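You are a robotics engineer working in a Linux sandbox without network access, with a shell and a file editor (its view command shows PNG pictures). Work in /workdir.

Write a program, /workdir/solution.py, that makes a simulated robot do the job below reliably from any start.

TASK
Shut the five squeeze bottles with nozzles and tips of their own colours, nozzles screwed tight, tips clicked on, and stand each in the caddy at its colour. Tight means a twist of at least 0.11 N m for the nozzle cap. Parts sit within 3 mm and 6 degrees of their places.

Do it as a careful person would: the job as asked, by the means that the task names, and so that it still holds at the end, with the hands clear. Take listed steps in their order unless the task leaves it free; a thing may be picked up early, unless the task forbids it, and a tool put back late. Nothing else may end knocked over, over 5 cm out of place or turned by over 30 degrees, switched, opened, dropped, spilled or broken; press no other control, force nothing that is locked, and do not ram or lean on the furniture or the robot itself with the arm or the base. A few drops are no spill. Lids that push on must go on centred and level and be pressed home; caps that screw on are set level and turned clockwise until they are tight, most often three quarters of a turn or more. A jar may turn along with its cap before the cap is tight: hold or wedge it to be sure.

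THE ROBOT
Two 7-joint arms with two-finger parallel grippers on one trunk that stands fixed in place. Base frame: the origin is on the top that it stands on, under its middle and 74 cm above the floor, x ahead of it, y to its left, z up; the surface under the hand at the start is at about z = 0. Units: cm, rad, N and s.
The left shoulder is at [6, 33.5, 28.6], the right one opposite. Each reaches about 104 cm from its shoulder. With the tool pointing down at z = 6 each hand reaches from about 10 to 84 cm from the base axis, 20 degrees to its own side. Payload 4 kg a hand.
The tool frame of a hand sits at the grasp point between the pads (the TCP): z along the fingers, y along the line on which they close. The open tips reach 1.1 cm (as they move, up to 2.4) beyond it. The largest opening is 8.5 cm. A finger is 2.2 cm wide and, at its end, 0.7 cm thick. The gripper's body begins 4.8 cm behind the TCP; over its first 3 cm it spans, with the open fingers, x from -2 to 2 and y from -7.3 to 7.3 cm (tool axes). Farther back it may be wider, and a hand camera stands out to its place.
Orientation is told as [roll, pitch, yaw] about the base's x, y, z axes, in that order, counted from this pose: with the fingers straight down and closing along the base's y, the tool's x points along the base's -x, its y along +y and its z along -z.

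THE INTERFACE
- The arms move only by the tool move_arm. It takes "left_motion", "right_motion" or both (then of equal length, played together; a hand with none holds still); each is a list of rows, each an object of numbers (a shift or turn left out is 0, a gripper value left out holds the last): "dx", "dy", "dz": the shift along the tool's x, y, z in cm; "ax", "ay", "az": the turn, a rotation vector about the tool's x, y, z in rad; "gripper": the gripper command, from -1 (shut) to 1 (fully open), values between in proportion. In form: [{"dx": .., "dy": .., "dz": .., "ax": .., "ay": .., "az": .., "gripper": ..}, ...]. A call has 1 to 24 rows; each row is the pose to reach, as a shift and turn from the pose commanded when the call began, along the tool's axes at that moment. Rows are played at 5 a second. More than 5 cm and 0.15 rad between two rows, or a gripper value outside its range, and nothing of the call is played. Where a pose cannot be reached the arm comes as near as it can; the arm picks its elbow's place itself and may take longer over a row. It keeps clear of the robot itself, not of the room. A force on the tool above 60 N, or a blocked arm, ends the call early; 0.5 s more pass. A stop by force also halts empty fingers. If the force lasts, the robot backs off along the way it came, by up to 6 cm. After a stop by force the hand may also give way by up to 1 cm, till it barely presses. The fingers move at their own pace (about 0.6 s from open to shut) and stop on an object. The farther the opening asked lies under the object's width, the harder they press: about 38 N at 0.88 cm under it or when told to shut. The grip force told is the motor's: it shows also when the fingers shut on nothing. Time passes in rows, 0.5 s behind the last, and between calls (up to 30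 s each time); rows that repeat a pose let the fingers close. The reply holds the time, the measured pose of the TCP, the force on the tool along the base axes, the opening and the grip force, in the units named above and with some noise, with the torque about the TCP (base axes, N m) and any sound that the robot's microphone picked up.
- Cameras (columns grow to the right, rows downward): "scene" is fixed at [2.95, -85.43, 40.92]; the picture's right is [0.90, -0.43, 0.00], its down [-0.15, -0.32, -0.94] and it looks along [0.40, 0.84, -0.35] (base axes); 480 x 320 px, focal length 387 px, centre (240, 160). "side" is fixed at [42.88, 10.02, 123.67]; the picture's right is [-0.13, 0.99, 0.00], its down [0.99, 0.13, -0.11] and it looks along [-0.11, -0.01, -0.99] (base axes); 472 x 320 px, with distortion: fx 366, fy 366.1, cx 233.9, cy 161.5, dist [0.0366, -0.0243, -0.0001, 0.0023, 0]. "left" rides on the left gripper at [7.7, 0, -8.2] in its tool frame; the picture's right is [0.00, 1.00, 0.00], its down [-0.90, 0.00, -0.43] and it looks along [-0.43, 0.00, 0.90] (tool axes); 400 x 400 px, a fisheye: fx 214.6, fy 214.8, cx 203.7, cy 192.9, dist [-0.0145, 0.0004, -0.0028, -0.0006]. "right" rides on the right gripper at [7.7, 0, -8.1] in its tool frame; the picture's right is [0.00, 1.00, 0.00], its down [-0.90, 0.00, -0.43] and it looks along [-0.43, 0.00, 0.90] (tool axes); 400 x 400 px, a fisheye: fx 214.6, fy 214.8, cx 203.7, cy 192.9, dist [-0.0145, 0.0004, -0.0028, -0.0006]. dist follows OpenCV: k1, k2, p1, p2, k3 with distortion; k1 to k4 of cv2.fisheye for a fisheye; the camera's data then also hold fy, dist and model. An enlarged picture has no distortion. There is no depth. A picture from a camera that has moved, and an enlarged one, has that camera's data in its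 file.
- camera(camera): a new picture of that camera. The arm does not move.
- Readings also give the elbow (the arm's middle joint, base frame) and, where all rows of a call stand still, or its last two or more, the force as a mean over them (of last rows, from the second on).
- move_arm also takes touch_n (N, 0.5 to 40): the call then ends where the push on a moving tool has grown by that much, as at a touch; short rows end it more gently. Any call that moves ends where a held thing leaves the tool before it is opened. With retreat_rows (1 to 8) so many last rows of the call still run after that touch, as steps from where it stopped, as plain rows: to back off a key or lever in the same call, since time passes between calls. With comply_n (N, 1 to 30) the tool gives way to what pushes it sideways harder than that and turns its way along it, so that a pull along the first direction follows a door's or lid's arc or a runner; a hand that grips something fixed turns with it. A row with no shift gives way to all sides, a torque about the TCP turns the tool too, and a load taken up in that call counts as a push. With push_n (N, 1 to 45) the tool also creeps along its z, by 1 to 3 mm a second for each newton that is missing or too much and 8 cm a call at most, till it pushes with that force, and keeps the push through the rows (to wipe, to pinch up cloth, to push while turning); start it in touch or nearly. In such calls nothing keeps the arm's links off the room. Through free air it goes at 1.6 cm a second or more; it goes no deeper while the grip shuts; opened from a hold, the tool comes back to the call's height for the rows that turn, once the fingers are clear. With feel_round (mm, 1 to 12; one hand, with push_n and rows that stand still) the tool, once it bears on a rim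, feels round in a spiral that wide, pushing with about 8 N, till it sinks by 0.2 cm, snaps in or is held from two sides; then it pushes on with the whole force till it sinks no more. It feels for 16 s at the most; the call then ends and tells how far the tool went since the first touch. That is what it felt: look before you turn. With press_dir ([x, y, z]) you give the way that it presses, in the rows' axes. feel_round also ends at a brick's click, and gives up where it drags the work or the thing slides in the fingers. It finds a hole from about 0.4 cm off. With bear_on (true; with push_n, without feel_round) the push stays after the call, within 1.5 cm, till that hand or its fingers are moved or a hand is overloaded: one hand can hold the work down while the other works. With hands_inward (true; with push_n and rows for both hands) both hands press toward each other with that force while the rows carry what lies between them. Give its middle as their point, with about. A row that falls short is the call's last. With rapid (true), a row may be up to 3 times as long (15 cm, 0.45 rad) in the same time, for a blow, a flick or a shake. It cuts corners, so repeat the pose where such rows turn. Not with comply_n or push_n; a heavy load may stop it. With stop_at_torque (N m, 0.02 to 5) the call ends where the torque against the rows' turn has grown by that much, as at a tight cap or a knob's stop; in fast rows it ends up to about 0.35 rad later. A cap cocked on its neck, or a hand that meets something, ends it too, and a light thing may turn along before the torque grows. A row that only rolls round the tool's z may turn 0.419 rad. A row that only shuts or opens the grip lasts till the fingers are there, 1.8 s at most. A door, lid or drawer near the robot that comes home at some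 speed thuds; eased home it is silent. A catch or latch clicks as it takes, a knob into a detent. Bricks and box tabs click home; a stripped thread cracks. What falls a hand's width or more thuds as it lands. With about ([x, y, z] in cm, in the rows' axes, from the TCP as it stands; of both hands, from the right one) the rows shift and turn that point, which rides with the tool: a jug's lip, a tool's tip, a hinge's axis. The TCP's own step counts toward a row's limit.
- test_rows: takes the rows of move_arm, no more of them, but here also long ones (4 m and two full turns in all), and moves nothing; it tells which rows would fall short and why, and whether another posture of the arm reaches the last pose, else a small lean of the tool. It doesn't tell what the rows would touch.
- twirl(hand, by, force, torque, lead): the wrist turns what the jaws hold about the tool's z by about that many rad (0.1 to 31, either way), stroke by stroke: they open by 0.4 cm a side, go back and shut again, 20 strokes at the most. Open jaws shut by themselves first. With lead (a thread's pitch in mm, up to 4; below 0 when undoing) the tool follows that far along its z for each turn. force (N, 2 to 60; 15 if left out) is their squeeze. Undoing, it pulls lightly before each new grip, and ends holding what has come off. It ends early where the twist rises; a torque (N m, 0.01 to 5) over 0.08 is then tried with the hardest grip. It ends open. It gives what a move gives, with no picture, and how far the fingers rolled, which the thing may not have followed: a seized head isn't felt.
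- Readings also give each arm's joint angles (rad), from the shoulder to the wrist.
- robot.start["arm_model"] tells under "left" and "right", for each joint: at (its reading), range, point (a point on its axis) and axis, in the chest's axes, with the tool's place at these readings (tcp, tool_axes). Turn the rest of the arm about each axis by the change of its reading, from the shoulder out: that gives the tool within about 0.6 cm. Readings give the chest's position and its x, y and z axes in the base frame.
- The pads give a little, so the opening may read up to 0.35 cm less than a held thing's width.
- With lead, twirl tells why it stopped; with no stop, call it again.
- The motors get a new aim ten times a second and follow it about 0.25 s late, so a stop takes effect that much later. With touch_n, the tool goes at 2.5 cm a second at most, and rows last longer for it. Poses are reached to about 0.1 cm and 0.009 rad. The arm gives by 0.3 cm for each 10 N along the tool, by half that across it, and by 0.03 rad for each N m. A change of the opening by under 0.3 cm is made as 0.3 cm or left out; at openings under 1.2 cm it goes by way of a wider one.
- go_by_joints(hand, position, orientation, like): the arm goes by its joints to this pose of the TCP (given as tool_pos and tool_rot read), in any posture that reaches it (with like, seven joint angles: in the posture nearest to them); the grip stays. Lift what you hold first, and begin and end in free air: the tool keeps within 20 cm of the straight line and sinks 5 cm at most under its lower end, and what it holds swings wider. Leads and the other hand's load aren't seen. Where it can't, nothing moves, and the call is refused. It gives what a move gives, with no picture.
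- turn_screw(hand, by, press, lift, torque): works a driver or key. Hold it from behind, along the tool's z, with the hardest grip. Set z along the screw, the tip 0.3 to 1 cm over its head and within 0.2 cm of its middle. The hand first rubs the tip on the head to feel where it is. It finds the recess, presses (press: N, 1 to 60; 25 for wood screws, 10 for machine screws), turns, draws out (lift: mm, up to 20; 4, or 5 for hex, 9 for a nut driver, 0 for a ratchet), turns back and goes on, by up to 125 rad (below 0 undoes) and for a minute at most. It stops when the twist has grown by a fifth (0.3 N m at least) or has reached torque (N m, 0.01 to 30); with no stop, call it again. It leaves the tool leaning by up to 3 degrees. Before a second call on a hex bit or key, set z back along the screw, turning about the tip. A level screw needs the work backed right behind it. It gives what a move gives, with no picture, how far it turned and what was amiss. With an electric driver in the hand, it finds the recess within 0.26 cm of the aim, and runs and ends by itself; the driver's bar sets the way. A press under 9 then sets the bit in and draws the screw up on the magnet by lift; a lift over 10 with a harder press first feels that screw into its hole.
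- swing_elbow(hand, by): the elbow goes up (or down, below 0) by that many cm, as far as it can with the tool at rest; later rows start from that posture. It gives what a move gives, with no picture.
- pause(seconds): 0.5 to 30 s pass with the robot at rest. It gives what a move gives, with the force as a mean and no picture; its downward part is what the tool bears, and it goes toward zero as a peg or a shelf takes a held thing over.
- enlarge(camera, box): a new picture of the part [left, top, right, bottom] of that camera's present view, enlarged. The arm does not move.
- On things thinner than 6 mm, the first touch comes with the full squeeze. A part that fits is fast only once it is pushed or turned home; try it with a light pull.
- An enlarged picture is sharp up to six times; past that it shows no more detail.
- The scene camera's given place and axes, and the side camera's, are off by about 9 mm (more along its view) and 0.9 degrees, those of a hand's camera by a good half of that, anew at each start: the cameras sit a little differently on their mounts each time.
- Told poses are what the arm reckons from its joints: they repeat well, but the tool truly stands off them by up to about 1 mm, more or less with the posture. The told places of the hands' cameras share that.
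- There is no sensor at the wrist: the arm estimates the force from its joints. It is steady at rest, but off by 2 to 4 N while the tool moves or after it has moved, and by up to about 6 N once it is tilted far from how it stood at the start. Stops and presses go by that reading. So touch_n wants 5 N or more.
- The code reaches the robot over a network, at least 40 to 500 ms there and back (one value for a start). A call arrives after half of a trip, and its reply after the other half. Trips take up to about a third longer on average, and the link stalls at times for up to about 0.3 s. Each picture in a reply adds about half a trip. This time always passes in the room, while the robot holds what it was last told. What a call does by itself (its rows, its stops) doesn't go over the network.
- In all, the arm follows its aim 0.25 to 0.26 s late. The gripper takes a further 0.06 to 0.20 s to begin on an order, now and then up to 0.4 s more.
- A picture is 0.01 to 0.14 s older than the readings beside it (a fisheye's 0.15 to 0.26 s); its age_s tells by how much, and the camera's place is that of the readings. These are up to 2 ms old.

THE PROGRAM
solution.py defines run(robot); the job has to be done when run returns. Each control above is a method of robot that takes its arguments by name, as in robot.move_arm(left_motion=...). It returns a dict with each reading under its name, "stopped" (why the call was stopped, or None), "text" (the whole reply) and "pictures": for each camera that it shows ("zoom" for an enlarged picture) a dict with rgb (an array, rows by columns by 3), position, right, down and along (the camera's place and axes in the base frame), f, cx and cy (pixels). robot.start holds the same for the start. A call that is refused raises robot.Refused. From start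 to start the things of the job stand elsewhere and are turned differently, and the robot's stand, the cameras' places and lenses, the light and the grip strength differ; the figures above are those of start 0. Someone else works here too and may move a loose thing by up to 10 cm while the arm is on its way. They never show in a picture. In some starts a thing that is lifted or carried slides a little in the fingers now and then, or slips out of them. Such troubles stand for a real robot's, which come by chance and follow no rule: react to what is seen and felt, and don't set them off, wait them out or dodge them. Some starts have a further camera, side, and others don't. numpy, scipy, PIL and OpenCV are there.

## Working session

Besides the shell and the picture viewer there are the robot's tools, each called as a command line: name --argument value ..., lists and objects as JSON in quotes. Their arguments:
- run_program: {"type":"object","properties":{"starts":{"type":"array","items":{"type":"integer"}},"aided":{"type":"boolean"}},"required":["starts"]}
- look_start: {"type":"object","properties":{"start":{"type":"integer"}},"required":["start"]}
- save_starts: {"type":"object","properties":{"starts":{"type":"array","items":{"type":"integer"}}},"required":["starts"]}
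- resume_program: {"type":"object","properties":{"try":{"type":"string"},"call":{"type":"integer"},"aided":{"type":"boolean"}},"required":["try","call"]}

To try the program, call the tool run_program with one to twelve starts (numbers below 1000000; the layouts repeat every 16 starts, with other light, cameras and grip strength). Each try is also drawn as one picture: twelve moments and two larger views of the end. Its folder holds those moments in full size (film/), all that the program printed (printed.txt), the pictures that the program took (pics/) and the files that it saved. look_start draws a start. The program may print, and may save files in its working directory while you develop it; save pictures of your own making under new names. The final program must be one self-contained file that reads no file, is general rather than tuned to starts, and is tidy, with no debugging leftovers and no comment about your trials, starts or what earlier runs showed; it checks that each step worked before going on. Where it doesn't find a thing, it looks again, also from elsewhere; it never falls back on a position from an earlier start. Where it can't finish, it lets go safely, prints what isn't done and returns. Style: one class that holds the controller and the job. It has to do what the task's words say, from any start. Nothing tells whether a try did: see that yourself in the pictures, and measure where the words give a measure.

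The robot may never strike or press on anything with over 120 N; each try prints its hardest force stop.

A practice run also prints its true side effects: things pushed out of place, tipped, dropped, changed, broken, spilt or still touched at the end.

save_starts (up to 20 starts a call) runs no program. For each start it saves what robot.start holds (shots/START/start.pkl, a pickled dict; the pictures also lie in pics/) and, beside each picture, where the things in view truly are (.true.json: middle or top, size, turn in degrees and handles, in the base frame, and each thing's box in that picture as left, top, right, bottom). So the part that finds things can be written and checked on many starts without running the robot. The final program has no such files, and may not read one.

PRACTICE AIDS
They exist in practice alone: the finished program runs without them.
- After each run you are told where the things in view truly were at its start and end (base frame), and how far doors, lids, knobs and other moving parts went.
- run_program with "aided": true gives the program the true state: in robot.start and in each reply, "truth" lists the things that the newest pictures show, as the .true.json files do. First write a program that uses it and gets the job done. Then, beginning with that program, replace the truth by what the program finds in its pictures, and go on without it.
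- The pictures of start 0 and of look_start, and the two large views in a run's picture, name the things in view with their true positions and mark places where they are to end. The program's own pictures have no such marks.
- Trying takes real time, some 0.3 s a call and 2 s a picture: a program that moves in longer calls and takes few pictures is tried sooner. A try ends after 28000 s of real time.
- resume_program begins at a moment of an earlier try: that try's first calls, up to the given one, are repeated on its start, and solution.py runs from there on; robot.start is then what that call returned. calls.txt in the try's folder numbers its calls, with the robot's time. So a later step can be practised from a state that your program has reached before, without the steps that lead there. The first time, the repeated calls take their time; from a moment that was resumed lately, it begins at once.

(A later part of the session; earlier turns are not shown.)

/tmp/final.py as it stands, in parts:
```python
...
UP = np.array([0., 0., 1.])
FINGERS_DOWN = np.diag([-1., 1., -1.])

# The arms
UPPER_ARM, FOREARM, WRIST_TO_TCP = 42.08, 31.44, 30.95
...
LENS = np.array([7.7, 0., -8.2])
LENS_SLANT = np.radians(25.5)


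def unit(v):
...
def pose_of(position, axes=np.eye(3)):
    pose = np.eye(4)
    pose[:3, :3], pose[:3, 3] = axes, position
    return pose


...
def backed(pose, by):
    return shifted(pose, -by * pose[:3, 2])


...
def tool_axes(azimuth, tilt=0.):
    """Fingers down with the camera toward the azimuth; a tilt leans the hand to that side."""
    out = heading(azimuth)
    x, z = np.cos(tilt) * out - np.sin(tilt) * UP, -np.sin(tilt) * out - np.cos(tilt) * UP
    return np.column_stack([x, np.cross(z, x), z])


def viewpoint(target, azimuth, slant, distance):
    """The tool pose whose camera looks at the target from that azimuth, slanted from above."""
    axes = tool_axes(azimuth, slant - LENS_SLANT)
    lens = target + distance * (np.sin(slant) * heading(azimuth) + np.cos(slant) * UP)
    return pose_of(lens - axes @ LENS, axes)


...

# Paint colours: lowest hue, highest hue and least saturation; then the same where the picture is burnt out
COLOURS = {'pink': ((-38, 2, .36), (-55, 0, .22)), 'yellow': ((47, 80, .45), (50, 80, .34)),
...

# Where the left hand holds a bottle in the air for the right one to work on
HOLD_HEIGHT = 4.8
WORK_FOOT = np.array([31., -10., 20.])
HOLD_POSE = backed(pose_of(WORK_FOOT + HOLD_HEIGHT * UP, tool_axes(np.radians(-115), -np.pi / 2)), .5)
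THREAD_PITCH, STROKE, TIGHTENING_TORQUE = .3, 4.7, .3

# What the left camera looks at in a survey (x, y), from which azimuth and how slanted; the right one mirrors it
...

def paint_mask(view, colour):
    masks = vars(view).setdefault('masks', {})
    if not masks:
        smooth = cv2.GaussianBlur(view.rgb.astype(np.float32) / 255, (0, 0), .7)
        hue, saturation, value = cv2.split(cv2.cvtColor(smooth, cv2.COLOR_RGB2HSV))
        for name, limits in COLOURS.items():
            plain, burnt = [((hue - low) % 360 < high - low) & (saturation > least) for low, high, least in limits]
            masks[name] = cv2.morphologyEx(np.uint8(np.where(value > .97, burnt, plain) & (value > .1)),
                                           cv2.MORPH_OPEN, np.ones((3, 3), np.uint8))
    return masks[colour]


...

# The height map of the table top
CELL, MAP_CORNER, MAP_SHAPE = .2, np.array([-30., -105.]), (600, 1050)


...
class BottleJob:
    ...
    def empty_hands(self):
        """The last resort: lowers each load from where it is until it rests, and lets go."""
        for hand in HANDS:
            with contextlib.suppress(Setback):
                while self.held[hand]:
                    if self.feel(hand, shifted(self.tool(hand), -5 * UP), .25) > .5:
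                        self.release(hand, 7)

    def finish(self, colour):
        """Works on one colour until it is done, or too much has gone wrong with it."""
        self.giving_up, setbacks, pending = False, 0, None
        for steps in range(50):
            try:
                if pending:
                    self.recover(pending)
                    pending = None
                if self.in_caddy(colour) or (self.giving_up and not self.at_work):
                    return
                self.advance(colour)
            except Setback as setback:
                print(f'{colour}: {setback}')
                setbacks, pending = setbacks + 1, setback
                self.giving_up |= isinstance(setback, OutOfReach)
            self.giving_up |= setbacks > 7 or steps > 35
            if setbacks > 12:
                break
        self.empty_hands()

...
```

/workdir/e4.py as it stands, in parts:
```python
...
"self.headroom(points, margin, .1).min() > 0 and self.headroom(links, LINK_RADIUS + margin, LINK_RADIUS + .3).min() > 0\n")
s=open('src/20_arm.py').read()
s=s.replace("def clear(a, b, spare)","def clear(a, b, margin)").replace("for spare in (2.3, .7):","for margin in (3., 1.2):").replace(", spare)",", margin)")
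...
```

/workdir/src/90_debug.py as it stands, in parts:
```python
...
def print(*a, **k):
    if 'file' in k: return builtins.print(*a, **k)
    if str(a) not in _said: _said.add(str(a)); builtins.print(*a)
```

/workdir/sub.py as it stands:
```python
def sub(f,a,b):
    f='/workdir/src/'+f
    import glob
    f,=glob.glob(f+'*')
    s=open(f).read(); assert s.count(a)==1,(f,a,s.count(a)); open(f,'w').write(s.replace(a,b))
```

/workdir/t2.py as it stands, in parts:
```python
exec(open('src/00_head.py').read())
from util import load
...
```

```bash
cd /workdir && python - <<'E'
from sub import sub
s=open('src/10_geom.py').read()
assert s.startswith('CIRCLE')
# move the constants into the head, in front of the functions
i=s.index('def paint_mask')
open('src/10_geom.py','w').write('\n\n'+s)
s=open('src/20_arm.py').read(); print(repr(s[:30]), repr(open('src/10_geom.py').read()[-30:]))
for f in ('20_arm','30_see','35_stock','40_hand','50_job'):
    s=open(f'src/{f}.py').read(); print(f,repr(s[:20]),repr(s[-20:]))
sub('50','''        except Setback as setback:
            print(f'stopped: {setback}')
''','''        except (Setback, ValueError) as trouble:
            print(f'stopped: {trouble}')
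            self.empty_hands()
''')
E
cat src/[0-8]*.py > /tmp/final.py; grep -n -B3 -A1 -E "^CIRCLE|^class Setback|def camera\(self|taking stock" /tmp/final.py
```

```text
'class Setback(Exception):\n    ' '-1) < radius, height, -10))\n\n\n'
20_arm 'class Setback(Except' '*(middle + half)])\n\n'
30_see '    def camera(self,' 'st]) > .025 else []\n'
35_stock '\n    # -------------' '      return chosen\n'
40_hand '\n    # -------------' '(hands, key, suits)\n'
50_job '\n    # -------------' 'tleJob(robot).run()\n'
139-            | ((x < 2) & (y < 3.4) & (z < -3.7) & (z > -16) & ((y > 0) | (points[..., 2] < -4.8))))
140-
141-
142:CIRCLE = np.array([heading(a) for a in np.arange(72) * np.pi / 36])
143-
--
357-    return np.float32(np.where(np.linalg.norm(map_points() - centre[:2], axis=-1) < radius, height, -10))
358-
359-
360:class Setback(Exception):
361-    """A step did not work; place tells where the table needs another look, if anywhere."""
--
718-        middle = np.clip(middle, half, np.array(camera['rgb'].shape[1::-1]) - half)
719-        return self.enlarge(hand, [*(middle - half), *(middle + half)])
720-
721:    def camera(self, view):
722-        return view.told @ self.lens_error[view.hand]
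--
1135-        best = np.argmax(marks.sum(1))
1136-        return rows[best] if np.median(marks[best]) > .025 else []
1137-
1138:    # ------------------------------------------------------------------ taking stock
1139-
```

```bash
cd /workdir && python - <<'E'
h=open('src/00_head.py').read(); g=open('src/10_geom.py').read()
i=g.index('# Paint colours'); k=g.index('def paint_mask')
consts=g[i:k].rstrip('\n')+'\n'
hold="HOLD_POSE = backed(pose_of(WORK_FOOT + HOLD_HEIGHT * UP, tool_axes(np.radians(-115), -np.pi / 2)), .5)\n"
assert hold in consts
consts=consts.replace(hold,'')
consts=consts.replace("# Where the left hand holds a bottle in the air for the right one to work on\n","# The left hand holds a bottle this high over its foot, and that foot at this place, for the right hand to work on\n")
consts=consts.replace("WORK_FOOT = np.array([31., -10., 20.])\nTHREAD","WORK_FOOT = np.array([31., -10., 20.])\n\n# Screwing a nozzle on: cm a turn, rad a stroke, and the torque in N m that ends a stroke\nTHREAD")
g='\n\n'+g[k:]
m="# The height map of the table top\nCELL, MAP_CORNER, MAP_SHAPE = .2, np.array([-30., -105.]), (600, 1050)\n"
assert m in g
g=g.replace(m+'\n\n','')
h=h.replace("LENS_SLANT = np.radians(25.5)\n","LENS_SLANT = np.radians(25.5)\n\n"+consts+'\n'+m)
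h=h.replace("FINGERS_DOWN = np.diag([-1., 1., -1.])\n","FINGERS_DOWN = np.diag([-1., 1., -1.])\nCIRCLE = np.array([(np.cos(a), np.sin(a), 0.) for a in np.arange(72) * np.pi / 36])\n")
h=h.replace("def viewpoint(",hold+"\n\ndef viewpoint(")
open('src/00_head.py','w').write(h); open('src/10_geom.py','w').write(g)
E
cat src/[0-8]*.py > /tmp/final.py; sed -n 15,135p /tmp/final.py; grep -n -B4 -A3 "^def cells\|^def paint_mask" /tmp/final.py; ./mk.sh; export OMP_NUM_THREADS=1 OPENBLAS_NUM_THREADS=1; python dry.py 0
```

```text
from scipy.ndimage import map_coordinates
from scipy.optimize import least_squares
from scipy.spatial import cKDTree
from scipy.spatial.transform import Rotation

HANDS = ('left', 'right')
SIDE = {'left': 1, 'right': -1}
OTHER = {'left': 'right', 'right': 'left'}
UP = np.array([0., 0., 1.])
FINGERS_DOWN = np.diag([-1., 1., -1.])
CIRCLE = np.array([(np.cos(a), np.sin(a), 0.) for a in np.arange(72) * np.pi / 36])

# The arms
UPPER_ARM, FOREARM, WRIST_TO_TCP = 42.08, 31.44, 30.95
JOINT_SIGNS = {'left': np.array([-1, 1, 1, 1, 1, 1, 1]), 'right': np.array([1, 1, -1, 1, -1, 1, -1])}
SWINGS, BRANCHES = np.tile(np.linspace(-1.35, 1.35, 13), 2), np.repeat([1, -1], 13)
LINK_RADIUS, LINK_MARGIN, PAD_MARGIN, BODY_MARGIN = 4.8, 5.6, .15, .7
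FULL_OPENING = 8.5
LENS = np.array([7.7, 0., -8.2])
LENS_SLANT = np.radians(25.5)

# Paint colours: lowest hue, highest hue and least saturation; then the same where the picture is burnt out
COLOURS = {'pink': ((-38, 2, .36), (-55, 0, .22)), 'yellow': ((47, 80, .45), (50, 80, .34)),
           'orange': ((7, 26.5, .45), (7, 30, .40)), 'teal': ((160, 200, .36), (160, 200, .22)),
           'purple': ((248, 318, .29), (255, 300, .25))}

# Convex pieces of each kind of thing, as circles (height, radius) about its axis
SHAPES = {'bottle': [[(0, 1.9), (.15, 2.05), (8.3, 2.05), (9.25, 1.15)], [(9.2, 1.15), (9.47, 1.15)]],
          'nozzle': [[(0, 1.36), (.08, 1.4), (1.5, 1.4), (1.62, 1.27)], [(1.6, .68), (2.72, .53)],
                     [(2.7, .29), (3.8, .29), (4, .17)]],
          'tip': [[(0, .58), (.07, .65), (1.68, .65), (1.83, .58), (1.9, .44)]]}
NECK = [(9.4, .95), (11, .95)]
LENGTH = {'bottle': 11., 'nozzle': 4., 'tip': 1.9}
RADIUS = {'bottle': 2.05, 'nozzle': 1.4, 'tip': .65}
PICTURE_AREA = {'bottle': (9, 70), 'nozzle': (3.3, 13), 'tip': (.9, 4.6)}
TIP_SEAM = 1.22

# What can sit on a bottle, with its height over the bottle's foot
LOOSE_NOZZLE, TIGHT_NOZZLE = ('nozzle', 10.25), ('nozzle', 9.65)
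LOOSE_TIP, CLICKED_TIP = ('tip', 12.55), ('tip', 12.45)

# The furniture
CADDY_SIZE = np.array([29.2, 8., 4.2])
CADDY_FLOOR, HOLE_RADIUS, HOLE_PITCH, LABEL_TO_HOLE, HOLE_TO_MIDDLE = 1., 2.17, 5.5, 3.72, 1.1
LEAFLET_SIZE = (42., 19.3, 27.)
SILL_DEPTH, SILL_HEIGHT = 6., 14.5
BOARD_SIZE = np.array([24., 26.])
BOARD_HEIGHT, PEG_HEIGHT, PEG_PITCH = .9, 1.1, 5.05

# The left hand holds a bottle this high over its foot, and that foot at this place, for the right hand to work on
HOLD_HEIGHT = 4.8
WORK_FOOT = np.array([31., -10., 20.])

# Screwing a nozzle on: cm a turn, rad a stroke, and the torque in N m that ends a stroke
THREAD_PITCH, STROKE, TIGHTENING_TORQUE = .3, 4.7, .3

# What the left camera looks at in a survey (x, y), from which azimuth and how slanted; the right one mirrors it
SURVEY = [(54, 12, 180, 28), (59, 36, -175, 30), (40, 58, -150, 6), (14, 52, -85, -14),
          (22, 54, -115, 14), (18, 18, -50, 14), (28, 18, 170, 14)]

# The height map of the table top
CELL, MAP_CORNER, MAP_SHAPE = .2, np.array([-30., -105.]), (600, 1050)


def unit(v):
    return v / np.linalg.norm(v, axis=-1, keepdims=True)


def heading(azimuth):
    return np.array([np.cos(azimuth), np.sin(azimuth), 0.])


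def azimuth_of(v):
    return np.arctan2(v[1], v[0])


def turn(rotvec):
    return Rotation.from_rotvec(rotvec).as_matrix()


def turns(axis, angles):
    """Rotation matrices about a coordinate axis, for an array of angles."""
    i, j = (axis + 1) % 3, (axis + 2) % 3
    out = np.zeros(np.shape(angles) + (3, 3))
    out[..., axis, axis] = 1
    out[..., i, i] = out[..., j, j] = np.cos(angles)
    out[..., j, i] = np.sin(angles)
    out[..., i, j] = -np.sin(angles)
    return out


def pose_of(position, axes=np.eye(3)):
    pose = np.eye(4)
    pose[:3, :3], pose[:3, 3] = axes, position
    return pose


def camera_pose(picture):
    return pose_of(picture['position'], np.column_stack([picture['right'], picture['down'], picture['along']]))


def shifted(pose, by):
    return pose_of(pose[:3, 3] + by, pose[:3, :3])


def backed(pose, by):
    return shifted(pose, -by * pose[:3, 2])


def carried(poses, points):
    """Points given in the frame of one pose or of many, in the base frame."""
    return points @ np.swapaxes(poses[..., :3, :3], -1, -2) + poses[..., None, :3, 3]


def tool_axes(azimuth, tilt=0.):
    """Fingers down with the camera toward the azimuth; a tilt leans the hand to that side."""
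    out = heading(azimuth)
    x, z = np.cos(tilt) * out - np.sin(tilt) * UP, -np.sin(tilt) * out - np.cos(tilt) * UP
    return np.column_stack([x, np.cross(z, x), z])


184-    return (((x < 1.2) & (y > 0) & (y < 1.5) & (z < .1) & (z > -4))
185-            | ((x < 2) & (y < 3.4) & (z < -3.7) & (z > -16) & ((y > 0) | (points[..., 2] < -4.8))))
186-
187-
188:def paint_mask(view, colour):
189-    masks = vars(view).setdefault('masks', {})
190-    if not masks:
191-        smooth = cv2.GaussianBlur(view.rgb.astype(np.float32) / 255, (0, 0), .7)
--
338-    """The least turn that takes one direction into another."""
339-    return turn(unit(np.cross(a, b) + 1e-12) * angle_between(a, b))
340-
341-
342:def cells(points):
343-    index = np.clip(np.rint((points[..., :2] - MAP_CORNER) / CELL).astype(int), 0, np.array(MAP_SHAPE) - 1)
344-    return index[..., 0], index[..., 1]
345-
033_start0 None cpu 30 gap 2.4 {'direct': 124, 'park': 19, 'via': 1} ye/te/or/pu/pi R:b-pink R:t-pink | OK
```

run_program --starts '[14,15,25,28,22,17,30,31,44,41,16,19]' --aided true

```text
start 14: the program ran to its end; ended at 2535 s after 1766 calls; force stops 0; side effects: none; picture: runs/037_start14/film.png
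truly, at the start (base frame, cm): bottle caddy middle [37.1, 8.1, 2.1], turned -85.0 degrees; squeeze bottle middle [38.4, 44.4, 6.4], turned -88.0 degrees; squeeze bottle middle [12.4, 50.9, 5.5], turned 139.0 degrees; squeeze bottle middle [35.7, 36.2, 6.4], turned -103.0 degrees; squeeze bottle middle [21.7, 32.4, 6.4], turned -165.0 degrees; squeeze bottle middle [25.0, 44.8, 6.4], turned -62.0 degrees; nozzle cap middle [22.7, -14.6, 1.4], turned 102.0 degrees; tip cap middle [50.0, -26.2, 0.7], turned 53.0 degrees; nozzle cap middle [24.8, -39.6, 1.4], turned 126.0 degrees; tip cap middle [46.1, -28.8, 1.6], turned -35.0 degrees; nozzle cap middle [33.8, -17.4, 2.3], turned -11.0 degrees; tip cap middle [31.0, -10.0, 1.6], turned 174.0 degrees; nozzle cap middle [28.9, 2.6, 1.4], turned 55.0 degrees; tip cap middle [43.3, -10.5, 1.6], turned 19.0 degrees; nozzle cap middle [28.3, -31.8, 2.3], turned -134.0 degrees; tip cap middle [27.7, 21.2, 0.7], turned -178.0 degrees
truly, at the end (base frame, cm): bottle caddy middle [37.1, 8.1, 2.1], turned -85.0 degrees; squeeze bottle middle [37.2, 19.3, 6.5], turned -65.0 degrees; squeeze bottle middle [37.7, 13.7, 6.5], turned 103.0 degrees; squeeze bottle middle [38.0, 8.1, 6.5], turned -147.0 degrees; squeeze bottle middle [38.5, 2.5, 6.5], turned -104.0 degrees; squeeze bottle middle [38.9, -3.1, 6.5], turned -29.0 degrees; nozzle cap middle [37.2, 19.3, 12.7], turned 18.0 degrees; tip cap middle [37.2, 19.3, 14.4], turned 127.0 degrees; nozzle cap middle [37.7, 13.7, 12.7], turned 128.0 degrees; tip cap middle [37.7, 13.7, 14.4], turned -36.0 degrees; nozzle cap middle [38.0, 8.1, 12.7], turned -37.0 degrees; tip cap middle [38.0, 8.1, 14.4], turned 140.0 degrees; nozzle cap middle [38.5, 2.5, 12.7], turned -44.0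 degrees; tip cap middle [38.5, 2.5, 14.4], turned -43.0 degrees; nozzle cap middle [38.9, -3.1, 12.7], turned -47.0 degrees; tip cap middle [38.9, -3.1, 14.4], turned -39.0 degrees
orange: the orange tip slipped out of the right hand
purple: the purple bottle slipped out of the right hand
purple: the purple bottle slipped out of the left hand
yellow: the yellow nozzle slipped out of the right hand
yellow: the right hand did not get the yellow nozzle
all five bottles are shut and stand in the caddy
clock 2534 calls 1766 cpu 168

start 15: the program ran to its end; ended at 2673 s after 1689 calls; force stops 0; side effects: none; picture: runs/037_start15/film.png
truly, at the start (base frame, cm): bottle caddy middle [31.3, -2.2, 2.1], turned -12.0 degrees; squeeze bottle middle [30.6, 34.6, 6.4], turned -87.0 degrees; squeeze bottle middle [24.0, 38.2, 6.4], turned 38.0 degrees; squeeze bottle middle [40.4, 25.9, 6.4], turned -81.0 degrees; squeeze bottle middle [17.2, 15.0, 5.5], turned -150.0 degrees; squeeze bottle middle [24.3, 29.0, 6.4], turned 23.0 degrees; nozzle cap middle [24.6, -44.0, 2.3], turned 81.0 degrees; tip cap middle [60.5, -22.3, 0.7], turned -14.0 degrees; nozzle cap middle [21.8, -39.5, 1.4], turned -72.0 degrees; tip cap middle [40.0, -15.1, 0.7], turned -95.0 degrees; nozzle cap middle [34.4, -31.1, 2.3], turned 42.0 degrees; tip cap middle [43.9, -12.8, 0.7], turned 126.0 degrees; nozzle cap middle [24.6, -17.6, 1.1], turned 23.0 degrees; tip cap middle [9.8, -15.2, 0.7], turned 132.0 degrees; nozzle cap middle [34.2, -26.1, 2.3], turned -62.0 degrees; tip cap middle [45.6, -22.0, 1.6], turned -41.0 degrees
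truly, at the end (base frame, cm): bottle caddy middle [31.3, -2.2, 2.1], turned -12.0 degrees; squeeze bottle middle [20.6, 1.2, 6.5], turned -50.0 degrees; squeeze bottle middle [26.2, 0.0, 6.5], turned 140.0 degrees; squeeze bottle middle [31.4, -1.3, 6.5], turned 157.0 degrees; squeeze bottle middle [37.1, -2.4, 6.5], turned 137.0 degrees; squeeze bottle middle [42.5, -3.6, 6.5], turned 76.0 degrees; nozzle cap middle [20.6, 1.2, 12.7], turned 148.0 degrees; tip cap middle [20.6, 1.2, 14.4], turned -19.0 degrees; nozzle cap middle [26.2, 0.0, 12.7], turned 66.0 degrees; tip cap middle [26.2, 0.0, 14.4], turned 24.0 degrees; nozzle cap middle [31.4, -1.3, 12.7], turned 79.0 degrees; tip cap middle [31.4, -1.3, 14.4], turned 86.0 degrees; nozzle cap middle [37.1, -2.4, 12.7], turned -129.0 degrees; tip cap middle [37.1, -2.4, 14.4], turned -121.0 degrees; nozzle cap middle [42.5, -3.6, 12.7], turned -14.0 degrees; tip cap middle [42.5, -3.6, 14.4], turned -14.0 degrees
teal: the teal bottle slipped out of the right hand
orange: the orange bottle slipped out of the left hand
pink: the pink bottle slipped out of the right hand
yellow: the yellow nozzle slipped out of the right hand
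all five bottles are shut and stand in the caddy
clock 2673 calls 1689 cpu 154

start 25: the program ran to its end; ended at 2273 s after 1551 calls; force stops 0; side effects: none; picture: runs/037_start25/film.png
truly, at the start (base frame, cm): bottle caddy middle [30.8, 14.0, 2.1], turned -90.0 degrees; squeeze bottle middle [33.1, 49.4, 6.4], turned -144.0 degrees; squeeze bottle middle [3.3, 42.5, 5.5], turned 46.0 degrees; squeeze bottle middle [32.1, 42.9, 6.4], turned 178.0 degrees; squeeze bottle middle [21.5, 24.2, 5.5], turned 13.0 degrees; squeeze bottle middle [24.8, 45.0, 6.4], turned -105.0 degrees; nozzle cap middle [42.3, 1.4, 1.4], turned -7.0 degrees; tip cap middle [38.0, -1.7, 0.6], turned 45.0 degrees; nozzle cap middle [40.8, -24.6, 2.3], turned -123.0 degrees; tip cap middle [37.8, -11.3, 1.6], turned 174.0 degrees; nozzle cap middle [27.4, -17.7, 2.3], turned 72.0 degrees; tip cap middle [58.8, -9.0, 0.7], turned -92.0 degrees; nozzle cap middle [35.9, -26.4, 2.3], turned 29.0 degrees; tip cap middle [38.8, -36.2, 0.7], turned -34.0 degrees; nozzle cap middle [16.0, 1.2, 1.4], turned -48.0 degrees; tip cap middle [38.6, 7.9, 0.7], turned 167.0 degrees
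truly, at the end (base frame, cm): bottle caddy middle [30.8, 14.0, 2.1], turned -90.0 degrees; squeeze bottle middle [31.9, 25.2, 6.5], turned -47.0 degrees; squeeze bottle middle [31.7, 19.6, 6.5], turned -176.0 degrees; squeeze bottle middle [31.9, 14.0, 6.5], turned -137.0 degrees; squeeze bottle middle [31.7, 8.4, 6.5], turned 18.0 degrees; squeeze bottle middle [31.8, 2.8, 6.5], turned 146.0 degrees; nozzle cap middle [31.9, 25.2, 12.7], turned 149.0 degrees; tip cap middle [31.9, 25.2, 14.4], turned 31.0 degrees; nozzle cap middle [31.7, 19.6, 12.7], turned 165.0 degrees; tip cap middle [31.7, 19.6, 14.4], turned -176.0 degrees; nozzle cap middle [31.9, 14.0, 12.7], turned -90.0 degrees; tip cap middle [31.9, 14.0, 14.4], turned -87.0 degrees; nozzle cap middle [31.7, 8.4, 12.7], turned -40.0 degrees; tip cap middle [31.7, 8.4, 14.4], turned -35.0 degrees; nozzle cap middle [31.8, 2.8, 12.7], turned -64.0 degrees; tip cap middle [31.8, 2.8, 14.4], turned -75.0 degrees
pink: the right hand did not get the pink tip
all five bottles are shut and stand in the caddy
clock 2273 calls 1551 cpu 144

start 28: the program ran to its end; ended at 2426 s after 1420 calls; force stops 0; side effects: none; picture: runs/037_start28/film.png
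truly, at the start (base frame, cm): bottle caddy middle [32.2, 11.5, 2.1], turned -48.0 degrees; squeeze bottle middle [39.3, 43.2, 6.4], turned -115.0 degrees; squeeze bottle middle [24.8, 61.3, 2.1], turned 178.0 degrees; squeeze bottle middle [41.0, 36.4, 6.4], turned -92.0 degrees; squeeze bottle middle [29.4, 31.9, 6.4], turned -40.0 degrees; squeeze bottle middle [26.3, 39.9, 6.4], turned 145.0 degrees; nozzle cap middle [49.7, -31.2, 1.1], turned -25.0 degrees; tip cap middle [44.7, -34.5, 1.5], turned 86.0 degrees; nozzle cap middle [22.3, -39.1, 1.4], turned 75.0 degrees; tip cap middle [31.9, -28.5, 1.5], turned -169.0 degrees; nozzle cap middle [31.8, -21.5, 2.3], turned 126.0 degrees; tip cap middle [29.4, -25.1, 1.5], turned 94.0 degrees; nozzle cap middle [36.0, -38.1, 1.1], turned -39.0 degrees; tip cap middle [19.9, -6.0, 0.7], turned 151.0 degrees; nozzle cap middle [22.1, -18.0, 1.4], turned -89.0 degrees; tip cap middle [42.4, -5.4, 0.7], turned -170.0 degrees
truly, at the end (base frame, cm): bottle caddy middle [24.5, 13.0, 2.1], turned -48.0 degrees; squeeze bottle middle [17.7, 22.2, 6.5], turned -149.0 degrees; squeeze bottle middle [21.5, 17.9, 6.5], turned 57.0 degrees; squeeze bottle middle [25.2, 13.7, 6.5], turned -115.0 degrees; squeeze bottle middle [29.0, 9.5, 6.5], turned 39.0 degrees; squeeze bottle middle [32.7, 5.4, 6.5], turned 26.0 degrees; nozzle cap middle [17.7, 22.2, 12.7], turned -164.0 degrees; tip cap middle [17.7, 22.2, 14.4], turned -40.0 degrees; nozzle cap middle [21.5, 17.9, 12.7], turned -7.0 degrees; tip cap middle [21.5, 17.9, 14.4], turned 28.0 degrees; nozzle cap middle [25.2, 13.7, 12.7], turned 15.0 degrees; tip cap middle [25.2, 13.7, 14.4], turned -16.0 degrees; nozzle cap middle [29.0, 9.5, 12.7], turned -88.0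 degrees; tip cap middle [29.0, 9.5, 14.4], turned 14.0 degrees; nozzle cap middle [32.7, 5.4, 12.7], turned -58.0 degrees; tip cap middle [32.7, 5.4, 14.4], turned -65.0 degrees
teal: the teal hole is not where it was
all five bottles are shut and stand in the caddy
clock 2425 calls 1420 cpu 139

start 22: the program ran to its end; ended at 2166 s after 1504 calls; force stops 0; side effects: none; picture: runs/037_start22/film.png
truly, at the start (base frame, cm): bottle caddy middle [32.6, 12.1, 2.1], turned -15.0 degrees; squeeze bottle middle [40.4, 45.6, 6.4], turned -68.0 degrees; squeeze bottle middle [34.8, 60.8, 5.5], turned 11.0 degrees; squeeze bottle middle [40.7, 37.0, 6.4], turned -83.0 degrees; squeeze bottle middle [23.7, 25.2, 5.5], turned 90.0 degrees; squeeze bottle middle [28.7, 39.6, 6.4], turned 32.0 degrees; nozzle cap middle [33.1, -39.9, 1.4], turned -137.0 degrees; tip cap middle [19.6, -13.6, 0.6], turned 169.0 degrees; nozzle cap middle [43.7, -23.4, 2.3], turned 161.0 degrees; tip cap middle [40.6, -6.3, 0.7], turned -174.0 degrees; nozzle cap middle [33.3, -27.8, 2.3], turned 17.0 degrees; tip cap middle [57.8, -19.1, 0.7], turned -57.0 degrees; nozzle cap middle [22.4, -16.7, 2.3], turned -157.0 degrees; tip cap middle [41.9, -35.6, 1.6], turned -37.0 degrees; nozzle cap middle [26.5, 0.8, 1.4], turned 154.0 degrees; tip cap middle [32.9, -15.6, 1.6], turned 61.0 degrees
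truly, at the end (base frame, cm): bottle caddy middle [32.6, 12.1, 2.1], turned -15.0 degrees; squeeze bottle middle [22.1, 16.0, 6.5], turned -167.0 degrees; squeeze bottle middle [27.5, 14.5, 6.5], turned -136.0 degrees; squeeze bottle middle [32.9, 13.1, 6.5], turned 28.0 degrees; squeeze bottle middle [38.3, 11.7, 6.5], turned 78.0 degrees; squeeze bottle middle [43.7, 10.2, 6.5], turned 21.0 degrees; nozzle cap middle [22.1, 16.0, 12.7], turned 6.0 degrees; tip cap middle [22.1, 16.0, 14.4], turned -120.0 degrees; nozzle cap middle [27.5, 14.5, 12.7], turned -88.0 degrees; tip cap middle [27.5, 14.5, 14.4], turned -92.0 degrees; nozzle cap middle [32.9, 13.1, 12.7], turned 27.0 degrees; tip cap middle [32.9, 13.1, 14.4], turned 12.0 degrees; nozzle cap middle [38.3, 11.7, 12.7], turned -76.0 degrees; tip cap middle [38.3, 11.7, 14.4], turned -83.0 degrees; nozzle cap middle [43.7, 10.2, 12.7], turned 19.0 degrees; tip cap middle [43.7, 10.2, 14.4], turned 57.0 degrees
purple: the right hand did not get the purple nozzle
all five bottles are shut and stand in the caddy
clock 2166 calls 1504 cpu 145

start 17: the program ran to its end; ended at 2107 s after 1337 calls; force stops 0; side effects: none; picture: runs/037_start17/film.png
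truly, at the start (base frame, cm): bottle caddy middle [37.1, 7.6, 2.1], turned -95.0 degrees; squeeze bottle middle [40.5, 43.6, 6.4], turned -69.0 degrees; squeeze bottle middle [28.0, 61.5, 2.1], turned 4.0 degrees; squeeze bottle middle [39.3, 35.9, 6.4], turned 101.0 degrees; squeeze bottle middle [26.5, 29.2, 6.4], turned -160.0 degrees; squeeze bottle middle [16.0, 33.3, 5.5], turned -29.0 degrees; nozzle cap middle [33.6, -28.8, 2.3], turned -119.0 degrees; tip cap middle [52.2, -21.9, 0.7], turned -20.0 degrees; nozzle cap middle [51.4, -30.8, 1.4], turned 67.0 degrees; tip cap middle [23.2, -38.7, 0.7], turned -86.0 degrees; nozzle cap middle [41.3, -23.4, 2.3], turned -1.0 degrees; tip cap middle [43.7, -39.2, 0.7], turned -61.0 degrees; nozzle cap middle [20.7, 15.9, 1.4], turned -133.0 degrees; tip cap middle [19.8, -1.0, 0.7], turned 4.0 degrees; nozzle cap middle [29.3, -30.2, 2.3], turned -24.0 degrees; tip cap middle [21.5, -11.8, 0.6], turned -170.0 degrees
truly, at the end (base frame, cm): bottle caddy middle [37.1, 7.6, 2.1], turned -95.0 degrees; squeeze bottle middle [39.0, 18.7, 6.5], turned 117.0 degrees; squeeze bottle middle [38.5, 13.1, 6.5], turned -142.0 degrees; squeeze bottle middle [38.2, 7.6, 6.5], turned 140.0 degrees; squeeze bottle middle [37.7, 2.0, 6.5], turned -157.0 degrees; squeeze bottle middle [37.3, -3.7, 6.5], turned 114.0 degrees; nozzle cap middle [39.0, 18.7, 12.7], turned -83.0 degrees; tip cap middle [39.0, 18.7, 14.4], turned -56.0 degrees; nozzle cap middle [38.5, 13.1, 12.7], turned -35.0 degrees; tip cap middle [38.5, 13.1, 14.4], turned -37.0 degrees; nozzle cap middle [38.2, 7.6, 12.7], turned -82.0 degrees; tip cap middle [38.2, 7.6, 14.4], turned -66.0 degrees; nozzle cap middle [37.7, 2.0, 12.7], turned -40.0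 degrees; tip cap middle [37.7, 2.0, 14.4], turned -37.0 degrees; nozzle cap middle [37.3, -3.7, 12.7], turned 113.0 degrees; tip cap middle [37.3, -3.7, 14.4], turned -143.0 degrees
all five bottles are shut and stand in the caddy
clock 2106 calls 1337 cpu 129

start 30: the program ran to its end; ended at 2327 s after 1616 calls; force stops 0; side effects: none; picture: runs/037_start30/film.png
truly, at the start (base frame, cm): bottle caddy middle [37.1, 8.1, 2.1], turned -85.0 degrees; squeeze bottle middle [38.4, 44.4, 6.4], turned -88.0 degrees; squeeze bottle middle [12.4, 50.9, 5.5], turned 139.0 degrees; squeeze bottle middle [35.7, 36.2, 6.4], turned -103.0 degrees; squeeze bottle middle [21.7, 32.4, 6.4], turned -165.0 degrees; squeeze bottle middle [25.0, 44.8, 6.4], turned -62.0 degrees; nozzle cap middle [22.7, -14.6, 1.4], turned 102.0 degrees; tip cap middle [50.0, -26.2, 0.7], turned 53.0 degrees; nozzle cap middle [24.8, -39.6, 1.4], turned 126.0 degrees; tip cap middle [46.1, -28.8, 1.6], turned -35.0 degrees; nozzle cap middle [33.8, -17.4, 2.3], turned -11.0 degrees; tip cap middle [31.0, -10.0, 1.6], turned 174.0 degrees; nozzle cap middle [28.9, 2.6, 1.4], turned 55.0 degrees; tip cap middle [43.3, -10.5, 1.6], turned 19.0 degrees; nozzle cap middle [28.3, -31.8, 2.3], turned -134.0 degrees; tip cap middle [27.7, 21.2, 0.7], turned -178.0 degrees
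truly, at the end (base frame, cm): bottle caddy middle [37.1, 8.1, 2.1], turned -86.0 degrees; squeeze bottle middle [37.2, 19.4, 6.5], turned 17.0 degrees; squeeze bottle middle [37.6, 13.7, 6.5], turned 123.0 degrees; squeeze bottle middle [38.0, 8.2, 6.5], turned -138.0 degrees; squeeze bottle middle [38.5, 2.6, 6.5], turned -112.0 degrees; squeeze bottle middle [38.9, -3.1, 6.5], turned 54.0 degrees; nozzle cap middle [37.2, 19.4, 12.7], turned 20.0 degrees; tip cap middle [37.2, 19.4, 14.4], turned 133.0 degrees; nozzle cap middle [37.6, 13.7, 12.7], turned -28.0 degrees; tip cap middle [37.6, 13.7, 14.4], turned -13.0 degrees; nozzle cap middle [38.0, 8.2, 12.7], turned -114.0 degrees; tip cap middle [38.0, 8.2, 14.4], turned -124.0 degrees; nozzle cap middle [38.5, 2.6, 12.7], turned -57.0 degrees; tip cap middle [38.5, 2.6, 14.4], turned -53.0 degrees; nozzle cap middle [38.9, -3.1, 12.7], turned -35.0 degrees; tip cap middle [38.9, -3.1, 14.4], turned -24.0 degrees
orange: the orange bottle slipped out of the right hand
purple: the purple bottle slipped out of the left hand
all five bottles are shut and stand in the caddy
clock 2327 calls 1616 cpu 156

start 31: the program ran to its end; ended at 2375 s after 1619 calls; force stops 0; side effects: none; picture: runs/037_start31/film.png
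truly, at the start (base frame, cm): bottle caddy middle [31.3, -2.2, 2.1], turned -12.0 degrees; squeeze bottle middle [30.6, 34.6, 6.4], turned -87.0 degrees; squeeze bottle middle [24.0, 38.2, 6.4], turned 38.0 degrees; squeeze bottle middle [40.4, 25.9, 6.4], turned -81.0 degrees; squeeze bottle middle [17.2, 15.0, 5.5], turned -150.0 degrees; squeeze bottle middle [24.3, 29.0, 6.4], turned 23.0 degrees; nozzle cap middle [24.5, -44.0, 2.3], turned 81.0 degrees; tip cap middle [60.5, -22.3, 0.7], turned -14.0 degrees; nozzle cap middle [21.8, -39.5, 1.4], turned -72.0 degrees; tip cap middle [40.0, -15.2, 0.7], turned -95.0 degrees; nozzle cap middle [34.4, -31.1, 2.3], turned 41.0 degrees; tip cap middle [43.8, -12.8, 0.7], turned 126.0 degrees; nozzle cap middle [24.6, -17.6, 1.1], turned 23.0 degrees; tip cap middle [9.8, -15.2, 0.7], turned 132.0 degrees; nozzle cap middle [34.2, -26.2, 2.3], turned -62.0 degrees; tip cap middle [45.6, -22.0, 1.6], turned -41.0 degrees
truly, at the end (base frame, cm): bottle caddy middle [31.3, -2.2, 2.1], turned -12.0 degrees; squeeze bottle middle [20.6, 1.2, 6.5], turned -7.0 degrees; squeeze bottle middle [26.1, 0.1, 6.5], turned 78.0 degrees; squeeze bottle middle [31.6, -1.3, 6.5], turned -65.0 degrees; squeeze bottle middle [37.1, -2.4, 6.5], turned -91.0 degrees; squeeze bottle middle [42.5, -3.5, 6.5], turned 151.0 degrees; nozzle cap middle [20.6, 1.2, 12.7], turned 4.0 degrees; tip cap middle [20.6, 1.2, 14.4], turned -15.0 degrees; nozzle cap middle [26.1, 0.1, 12.7], turned 70.0 degrees; tip cap middle [26.1, 0.1, 14.4], turned 77.0 degrees; nozzle cap middle [31.6, -1.3, 12.7], turned 46.0 degrees; tip cap middle [31.6, -1.3, 14.4], turned 47.0 degrees; nozzle cap middle [37.1, -2.4, 12.7], turned 3.0 degrees; tip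 cap middle [37.1, -2.4, 14.4], turned 66.0 degrees; nozzle cap middle [42.5, -3.5, 12.7], turned 68.0 degrees; tip cap middle [42.5, -3.5, 14.4], turned 53.0 degrees
teal: the right hand did not get the teal tip
orange: the orange bottle slipped out of the left hand
yellow: the yellow bottle slipped out of the right hand
all five bottles are shut and stand in the caddy
clock 2375 calls 1619 cpu 148

start 44: the program ran to its end; ended at 2142 s after 1373 calls; force stops 0; side effects: none; picture: runs/037_start44/film.png
truly, at the start (base frame, cm): bottle caddy middle [32.2, 11.5, 2.1], turned -48.0 degrees; squeeze bottle middle [39.3, 43.2, 6.4], turned -115.0 degrees; squeeze bottle middle [24.8, 61.3, 2.1], turned 178.0 degrees; squeeze bottle middle [41.0, 36.4, 6.4], turned -92.0 degrees; squeeze bottle middle [29.4, 31.9, 6.4], turned -40.0 degrees; squeeze bottle middle [26.3, 39.9, 6.4], turned 145.0 degrees; nozzle cap middle [49.7, -31.2, 1.1], turned -25.0 degrees; tip cap middle [44.7, -34.5, 1.5], turned 86.0 degrees; nozzle cap middle [22.3, -39.1, 1.4], turned 75.0 degrees; tip cap middle [31.9, -28.5, 1.5], turned -169.0 degrees; nozzle cap middle [31.8, -21.5, 2.3], turned 126.0 degrees; tip cap middle [29.4, -25.1, 1.5], turned 94.0 degrees; nozzle cap middle [36.0, -38.1, 1.1], turned -39.0 degrees; tip cap middle [19.9, -6.0, 0.7], turned 151.0 degrees; nozzle cap middle [22.1, -18.0, 1.4], turned -89.0 degrees; tip cap middle [42.4, -5.4, 0.7], turned -170.0 degrees
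truly, at the end (base frame, cm): bottle caddy middle [32.2, 11.5, 2.1], turned -49.0 degrees; squeeze bottle middle [25.5, 20.5, 6.5], turned 147.0 degrees; squeeze bottle middle [29.2, 16.4, 6.5], turned 76.0 degrees; squeeze bottle middle [33.0, 12.1, 6.5], turned -153.0 degrees; squeeze bottle middle [36.7, 7.8, 6.5], turned 20.0 degrees; squeeze bottle middle [40.3, 3.7, 6.5], turned 2.0 degrees; nozzle cap middle [25.5, 20.5, 12.7], turned 156.0 degrees; tip cap middle [25.5, 20.5, 14.4], turned -69.0 degrees; nozzle cap middle [29.2, 16.4, 12.7], turned 22.0 degrees; tip cap middle [29.2, 16.4, 14.4], turned 52.0 degrees; nozzle cap middle [33.0, 12.1, 12.7], turned -8.0 degrees; tip cap middle [33.0, 12.1, 14.4], turned -61.0 degrees; nozzle cap middle [36.7, 7.8, 12.7], turned -119.0 degrees; tip cap middle [36.7, 7.8, 14.4], turned -13.0 degrees; nozzle cap middle [40.3, 3.7, 12.7], turned -84.0 degrees; tip cap middle [40.3, 3.7, 14.4], turned -98.0 degrees
all five bottles are shut and stand in the caddy
clock 2141 calls 1373 cpu 129

start 41: the program ran to its end; ended at 3567 s after 2213 calls; force stops 0; side effects: none; picture: runs/037_start41/film.png
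truly, at the start (base frame, cm): bottle caddy middle [30.8, 14.0, 2.1], turned -90.0 degrees; squeeze bottle middle [33.1, 49.4, 6.4], turned -144.0 degrees; squeeze bottle middle [3.3, 42.5, 5.5], turned 46.0 degrees; squeeze bottle middle [32.1, 42.9, 6.4], turned 178.0 degrees; squeeze bottle middle [21.5, 24.2, 5.5], turned 13.0 degrees; squeeze bottle middle [24.8, 45.0, 6.4], turned -105.0 degrees; nozzle cap middle [42.3, 1.4, 1.4], turned -7.0 degrees; tip cap middle [38.0, -1.7, 0.6], turned 45.0 degrees; nozzle cap middle [40.8, -24.6, 2.3], turned -123.0 degrees; tip cap middle [37.8, -11.3, 1.6], turned 174.0 degrees; nozzle cap middle [27.4, -17.7, 2.3], turned 72.0 degrees; tip cap middle [58.8, -9.0, 0.7], turned -92.0 degrees; nozzle cap middle [35.9, -26.4, 2.3], turned 29.0 degrees; tip cap middle [38.8, -36.2, 0.7], turned -34.0 degrees; nozzle cap middle [16.0, 1.2, 1.4], turned -48.0 degrees; tip cap middle [38.6, 7.9, 0.7], turned 167.0 degrees
truly, at the end (base frame, cm): bottle caddy middle [30.8, 14.0, 2.1], turned -90.0 degrees; squeeze bottle middle [31.8, 25.2, 6.5], turned 48.0 degrees; squeeze bottle middle [31.9, 19.6, 6.5], turned -179.0 degrees; squeeze bottle middle [31.8, 14.0, 6.5], turned 89.0 degrees; squeeze bottle middle [31.9, 8.5, 6.5], turned 12.0 degrees; squeeze bottle middle [31.9, 2.9, 6.5], turned 0.0 degrees; nozzle cap middle [31.8, 25.2, 12.7], turned -75.0 degrees; tip cap middle [31.8, 25.2, 14.4], turned 114.0 degrees; nozzle cap middle [31.9, 19.6, 12.7], turned 122.0 degrees; tip cap middle [31.9, 19.6, 14.4], turned 134.0 degrees; nozzle cap middle [31.8, 14.0, 12.7], turned 50.0 degrees; tip cap middle [31.8, 14.0, 14.4], turned -129.0 degrees; nozzle cap middle [31.9, 8.5, 12.7], turned -58.0 degrees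; tip cap middle [31.9, 8.5, 14.4], turned -31.0 degrees; nozzle cap middle [31.9, 2.9, 12.7], turned 150.0 degrees; tip cap middle [31.9, 2.9, 14.4], turned 150.0 degrees
orange: the orange nozzle is not on the bottle
orange: the orange nozzle does not go on
orange: the orange nozzle slipped out of the right hand
orange: the right hand did not get the orange tip
all five bottles are shut and stand in the caddy
clock 3567 calls 2213 cpu 241

start 16: the program ran to its end; ended at 2448 s after 1479 calls; force stops 0; side effects: none; picture: runs/037_start16/film.png
truly, at the start (base frame, cm): bottle caddy middle [37.5, 9.9, 2.1], turned -85.0 degrees; squeeze bottle middle [40.8, 45.3, 6.4], turned 97.0 degrees; squeeze bottle middle [19.3, 63.0, 2.1], turned 59.0 degrees; squeeze bottle middle [40.6, 37.6, 6.4], turned 74.0 degrees; squeeze bottle middle [18.9, 24.1, 5.5], turned 79.0 degrees; squeeze bottle middle [29.8, 40.0, 6.4], turned -105.0 degrees; nozzle cap middle [45.6, -21.9, 2.3], turned 100.0 degrees; tip cap middle [42.0, -6.7, 0.6], turned 109.0 degrees; nozzle cap middle [35.1, -41.2, 1.4], turned -33.0 degrees; tip cap middle [46.5, 0.3, 0.7], turned -171.0 degrees; nozzle cap middle [39.8, -15.9, 2.3], turned 134.0 degrees; tip cap middle [25.8, -41.2, 0.7], turned -6.0 degrees; nozzle cap middle [43.5, -38.1, 1.4], turned -82.0 degrees; tip cap middle [56.4, -15.7, 0.7], turned -36.0 degrees; nozzle cap middle [27.9, 4.2, 1.4], turned -110.0 degrees; tip cap middle [56.0, -24.0, 0.7], turned 5.0 degrees
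truly, at the end (base frame, cm): bottle caddy middle [37.5, 9.9, 2.1], turned -85.0 degrees; squeeze bottle middle [37.5, 21.2, 6.5], turned -97.0 degrees; squeeze bottle middle [38.1, 15.7, 6.5], turned -165.0 degrees; squeeze bottle middle [38.6, 10.0, 6.5], turned -26.0 degrees; squeeze bottle middle [39.0, 4.5, 6.5], turned 64.0 degrees; squeeze bottle middle [39.4, -1.1, 6.5], turned -58.0 degrees; nozzle cap middle [37.5, 21.2, 12.7], turned 105.0 degrees; tip cap middle [37.5, 21.2, 14.4], turned -110.0 degrees; nozzle cap middle [38.1, 15.7, 12.7], turned -9.0 degrees; tip cap middle [38.1, 15.7, 14.4], turned -38.0 degrees; nozzle cap middle [38.6, 10.0, 12.7], turned -70.0 degrees; tip cap middle [38.6, 10.0, 14.4], turned -66.0 degrees; nozzle cap middle [39.0, 4.5, 12.7], turned 4.0 degrees; tip cap middle [39.0, 4.5, 14.4], turned -20.0 degrees; nozzle cap middle [39.4, -1.1, 12.7], turned -41.0 degrees; tip cap middle [39.4, -1.1, 14.4], turned -44.0 degrees
teal: the right hand did not get the teal nozzle
all five bottles are shut and stand in the caddy
clock 2448 calls 1479 cpu 140

start 19: the program ran to its end; ended at 2921 s after 1530 calls; force stops 0; side effects: none; picture: runs/037_start19/film.png
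truly, at the start (base frame, cm): bottle caddy middle [33.4, 18.7, 2.1], turned -87.0 degrees; squeeze bottle middle [33.1, 53.8, 6.4], turned -76.0 degrees; squeeze bottle middle [27.9, 70.8, 2.1], turned -5.0 degrees; squeeze bottle middle [27.5, 47.2, 6.4], turned 18.0 degrees; squeeze bottle middle [22.4, 38.8, 6.4], turned 52.0 degrees; squeeze bottle middle [21.2, 49.5, 6.4], turned 173.0 degrees; nozzle cap middle [27.4, -19.5, 2.3], turned 173.0 degrees; tip cap middle [56.8, -10.9, 0.7], turned 29.0 degrees; nozzle cap middle [29.2, -32.2, 1.4], turned 56.0 degrees; tip cap middle [44.4, 0.1, 1.0], turned 24.0 degrees; nozzle cap middle [30.7, -8.7, 2.3], turned -13.0 degrees; tip cap middle [23.8, -9.8, 1.6], turned 70.0 degrees; nozzle cap middle [47.3, -17.3, 1.4], turned -14.0 degrees; tip cap middle [27.0, 3.0, 0.6], turned 90.0 degrees; nozzle cap middle [16.1, -7.0, 1.4], turned 68.0 degrees; tip cap middle [25.2, 5.0, 0.7], turned -162.0 degrees
truly, at the end (base frame, cm): bottle caddy middle [33.4, 18.7, 2.1], turned -87.0 degrees; squeeze bottle middle [33.9, 29.9, 6.5], turned 147.0 degrees; squeeze bottle middle [34.1, 24.4, 6.5], turned -89.0 degrees; squeeze bottle middle [34.4, 18.8, 6.5], turned 42.0 degrees; squeeze bottle middle [34.6, 13.2, 6.5], turned 137.0 degrees; squeeze bottle middle [34.9, 7.5, 6.5], turned -87.0 degrees; nozzle cap middle [33.9, 29.9, 12.7], turned 14.0 degrees; nozzle cap middle [34.1, 24.4, 12.7], turned 175.0 degrees; tip cap middle [34.1, 24.4, 14.4], turned 100.0 degrees; nozzle cap middle [34.4, 18.8, 12.7], turned -15.0 degrees; tip cap middle [34.4, 18.8, 14.4], turned -54.0 degrees; nozzle cap middle [34.6, 13.2, 12.7], turned 10.0 degrees; tip cap middle [34.6, 13.2, 14.4], turned -157.0 degrees;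 nozzle cap middle [34.9, 7.5, 12.7], turned 118.0 degrees; tip cap middle [34.9, 7.5, 14.4], turned 117.0 degrees; paint caddy leaflet middle [57.7, 18.8, 13.3], turned -91.0 degrees
all five bottles are shut and stand in the caddy
clock 2920 calls 1530 cpu 145
```

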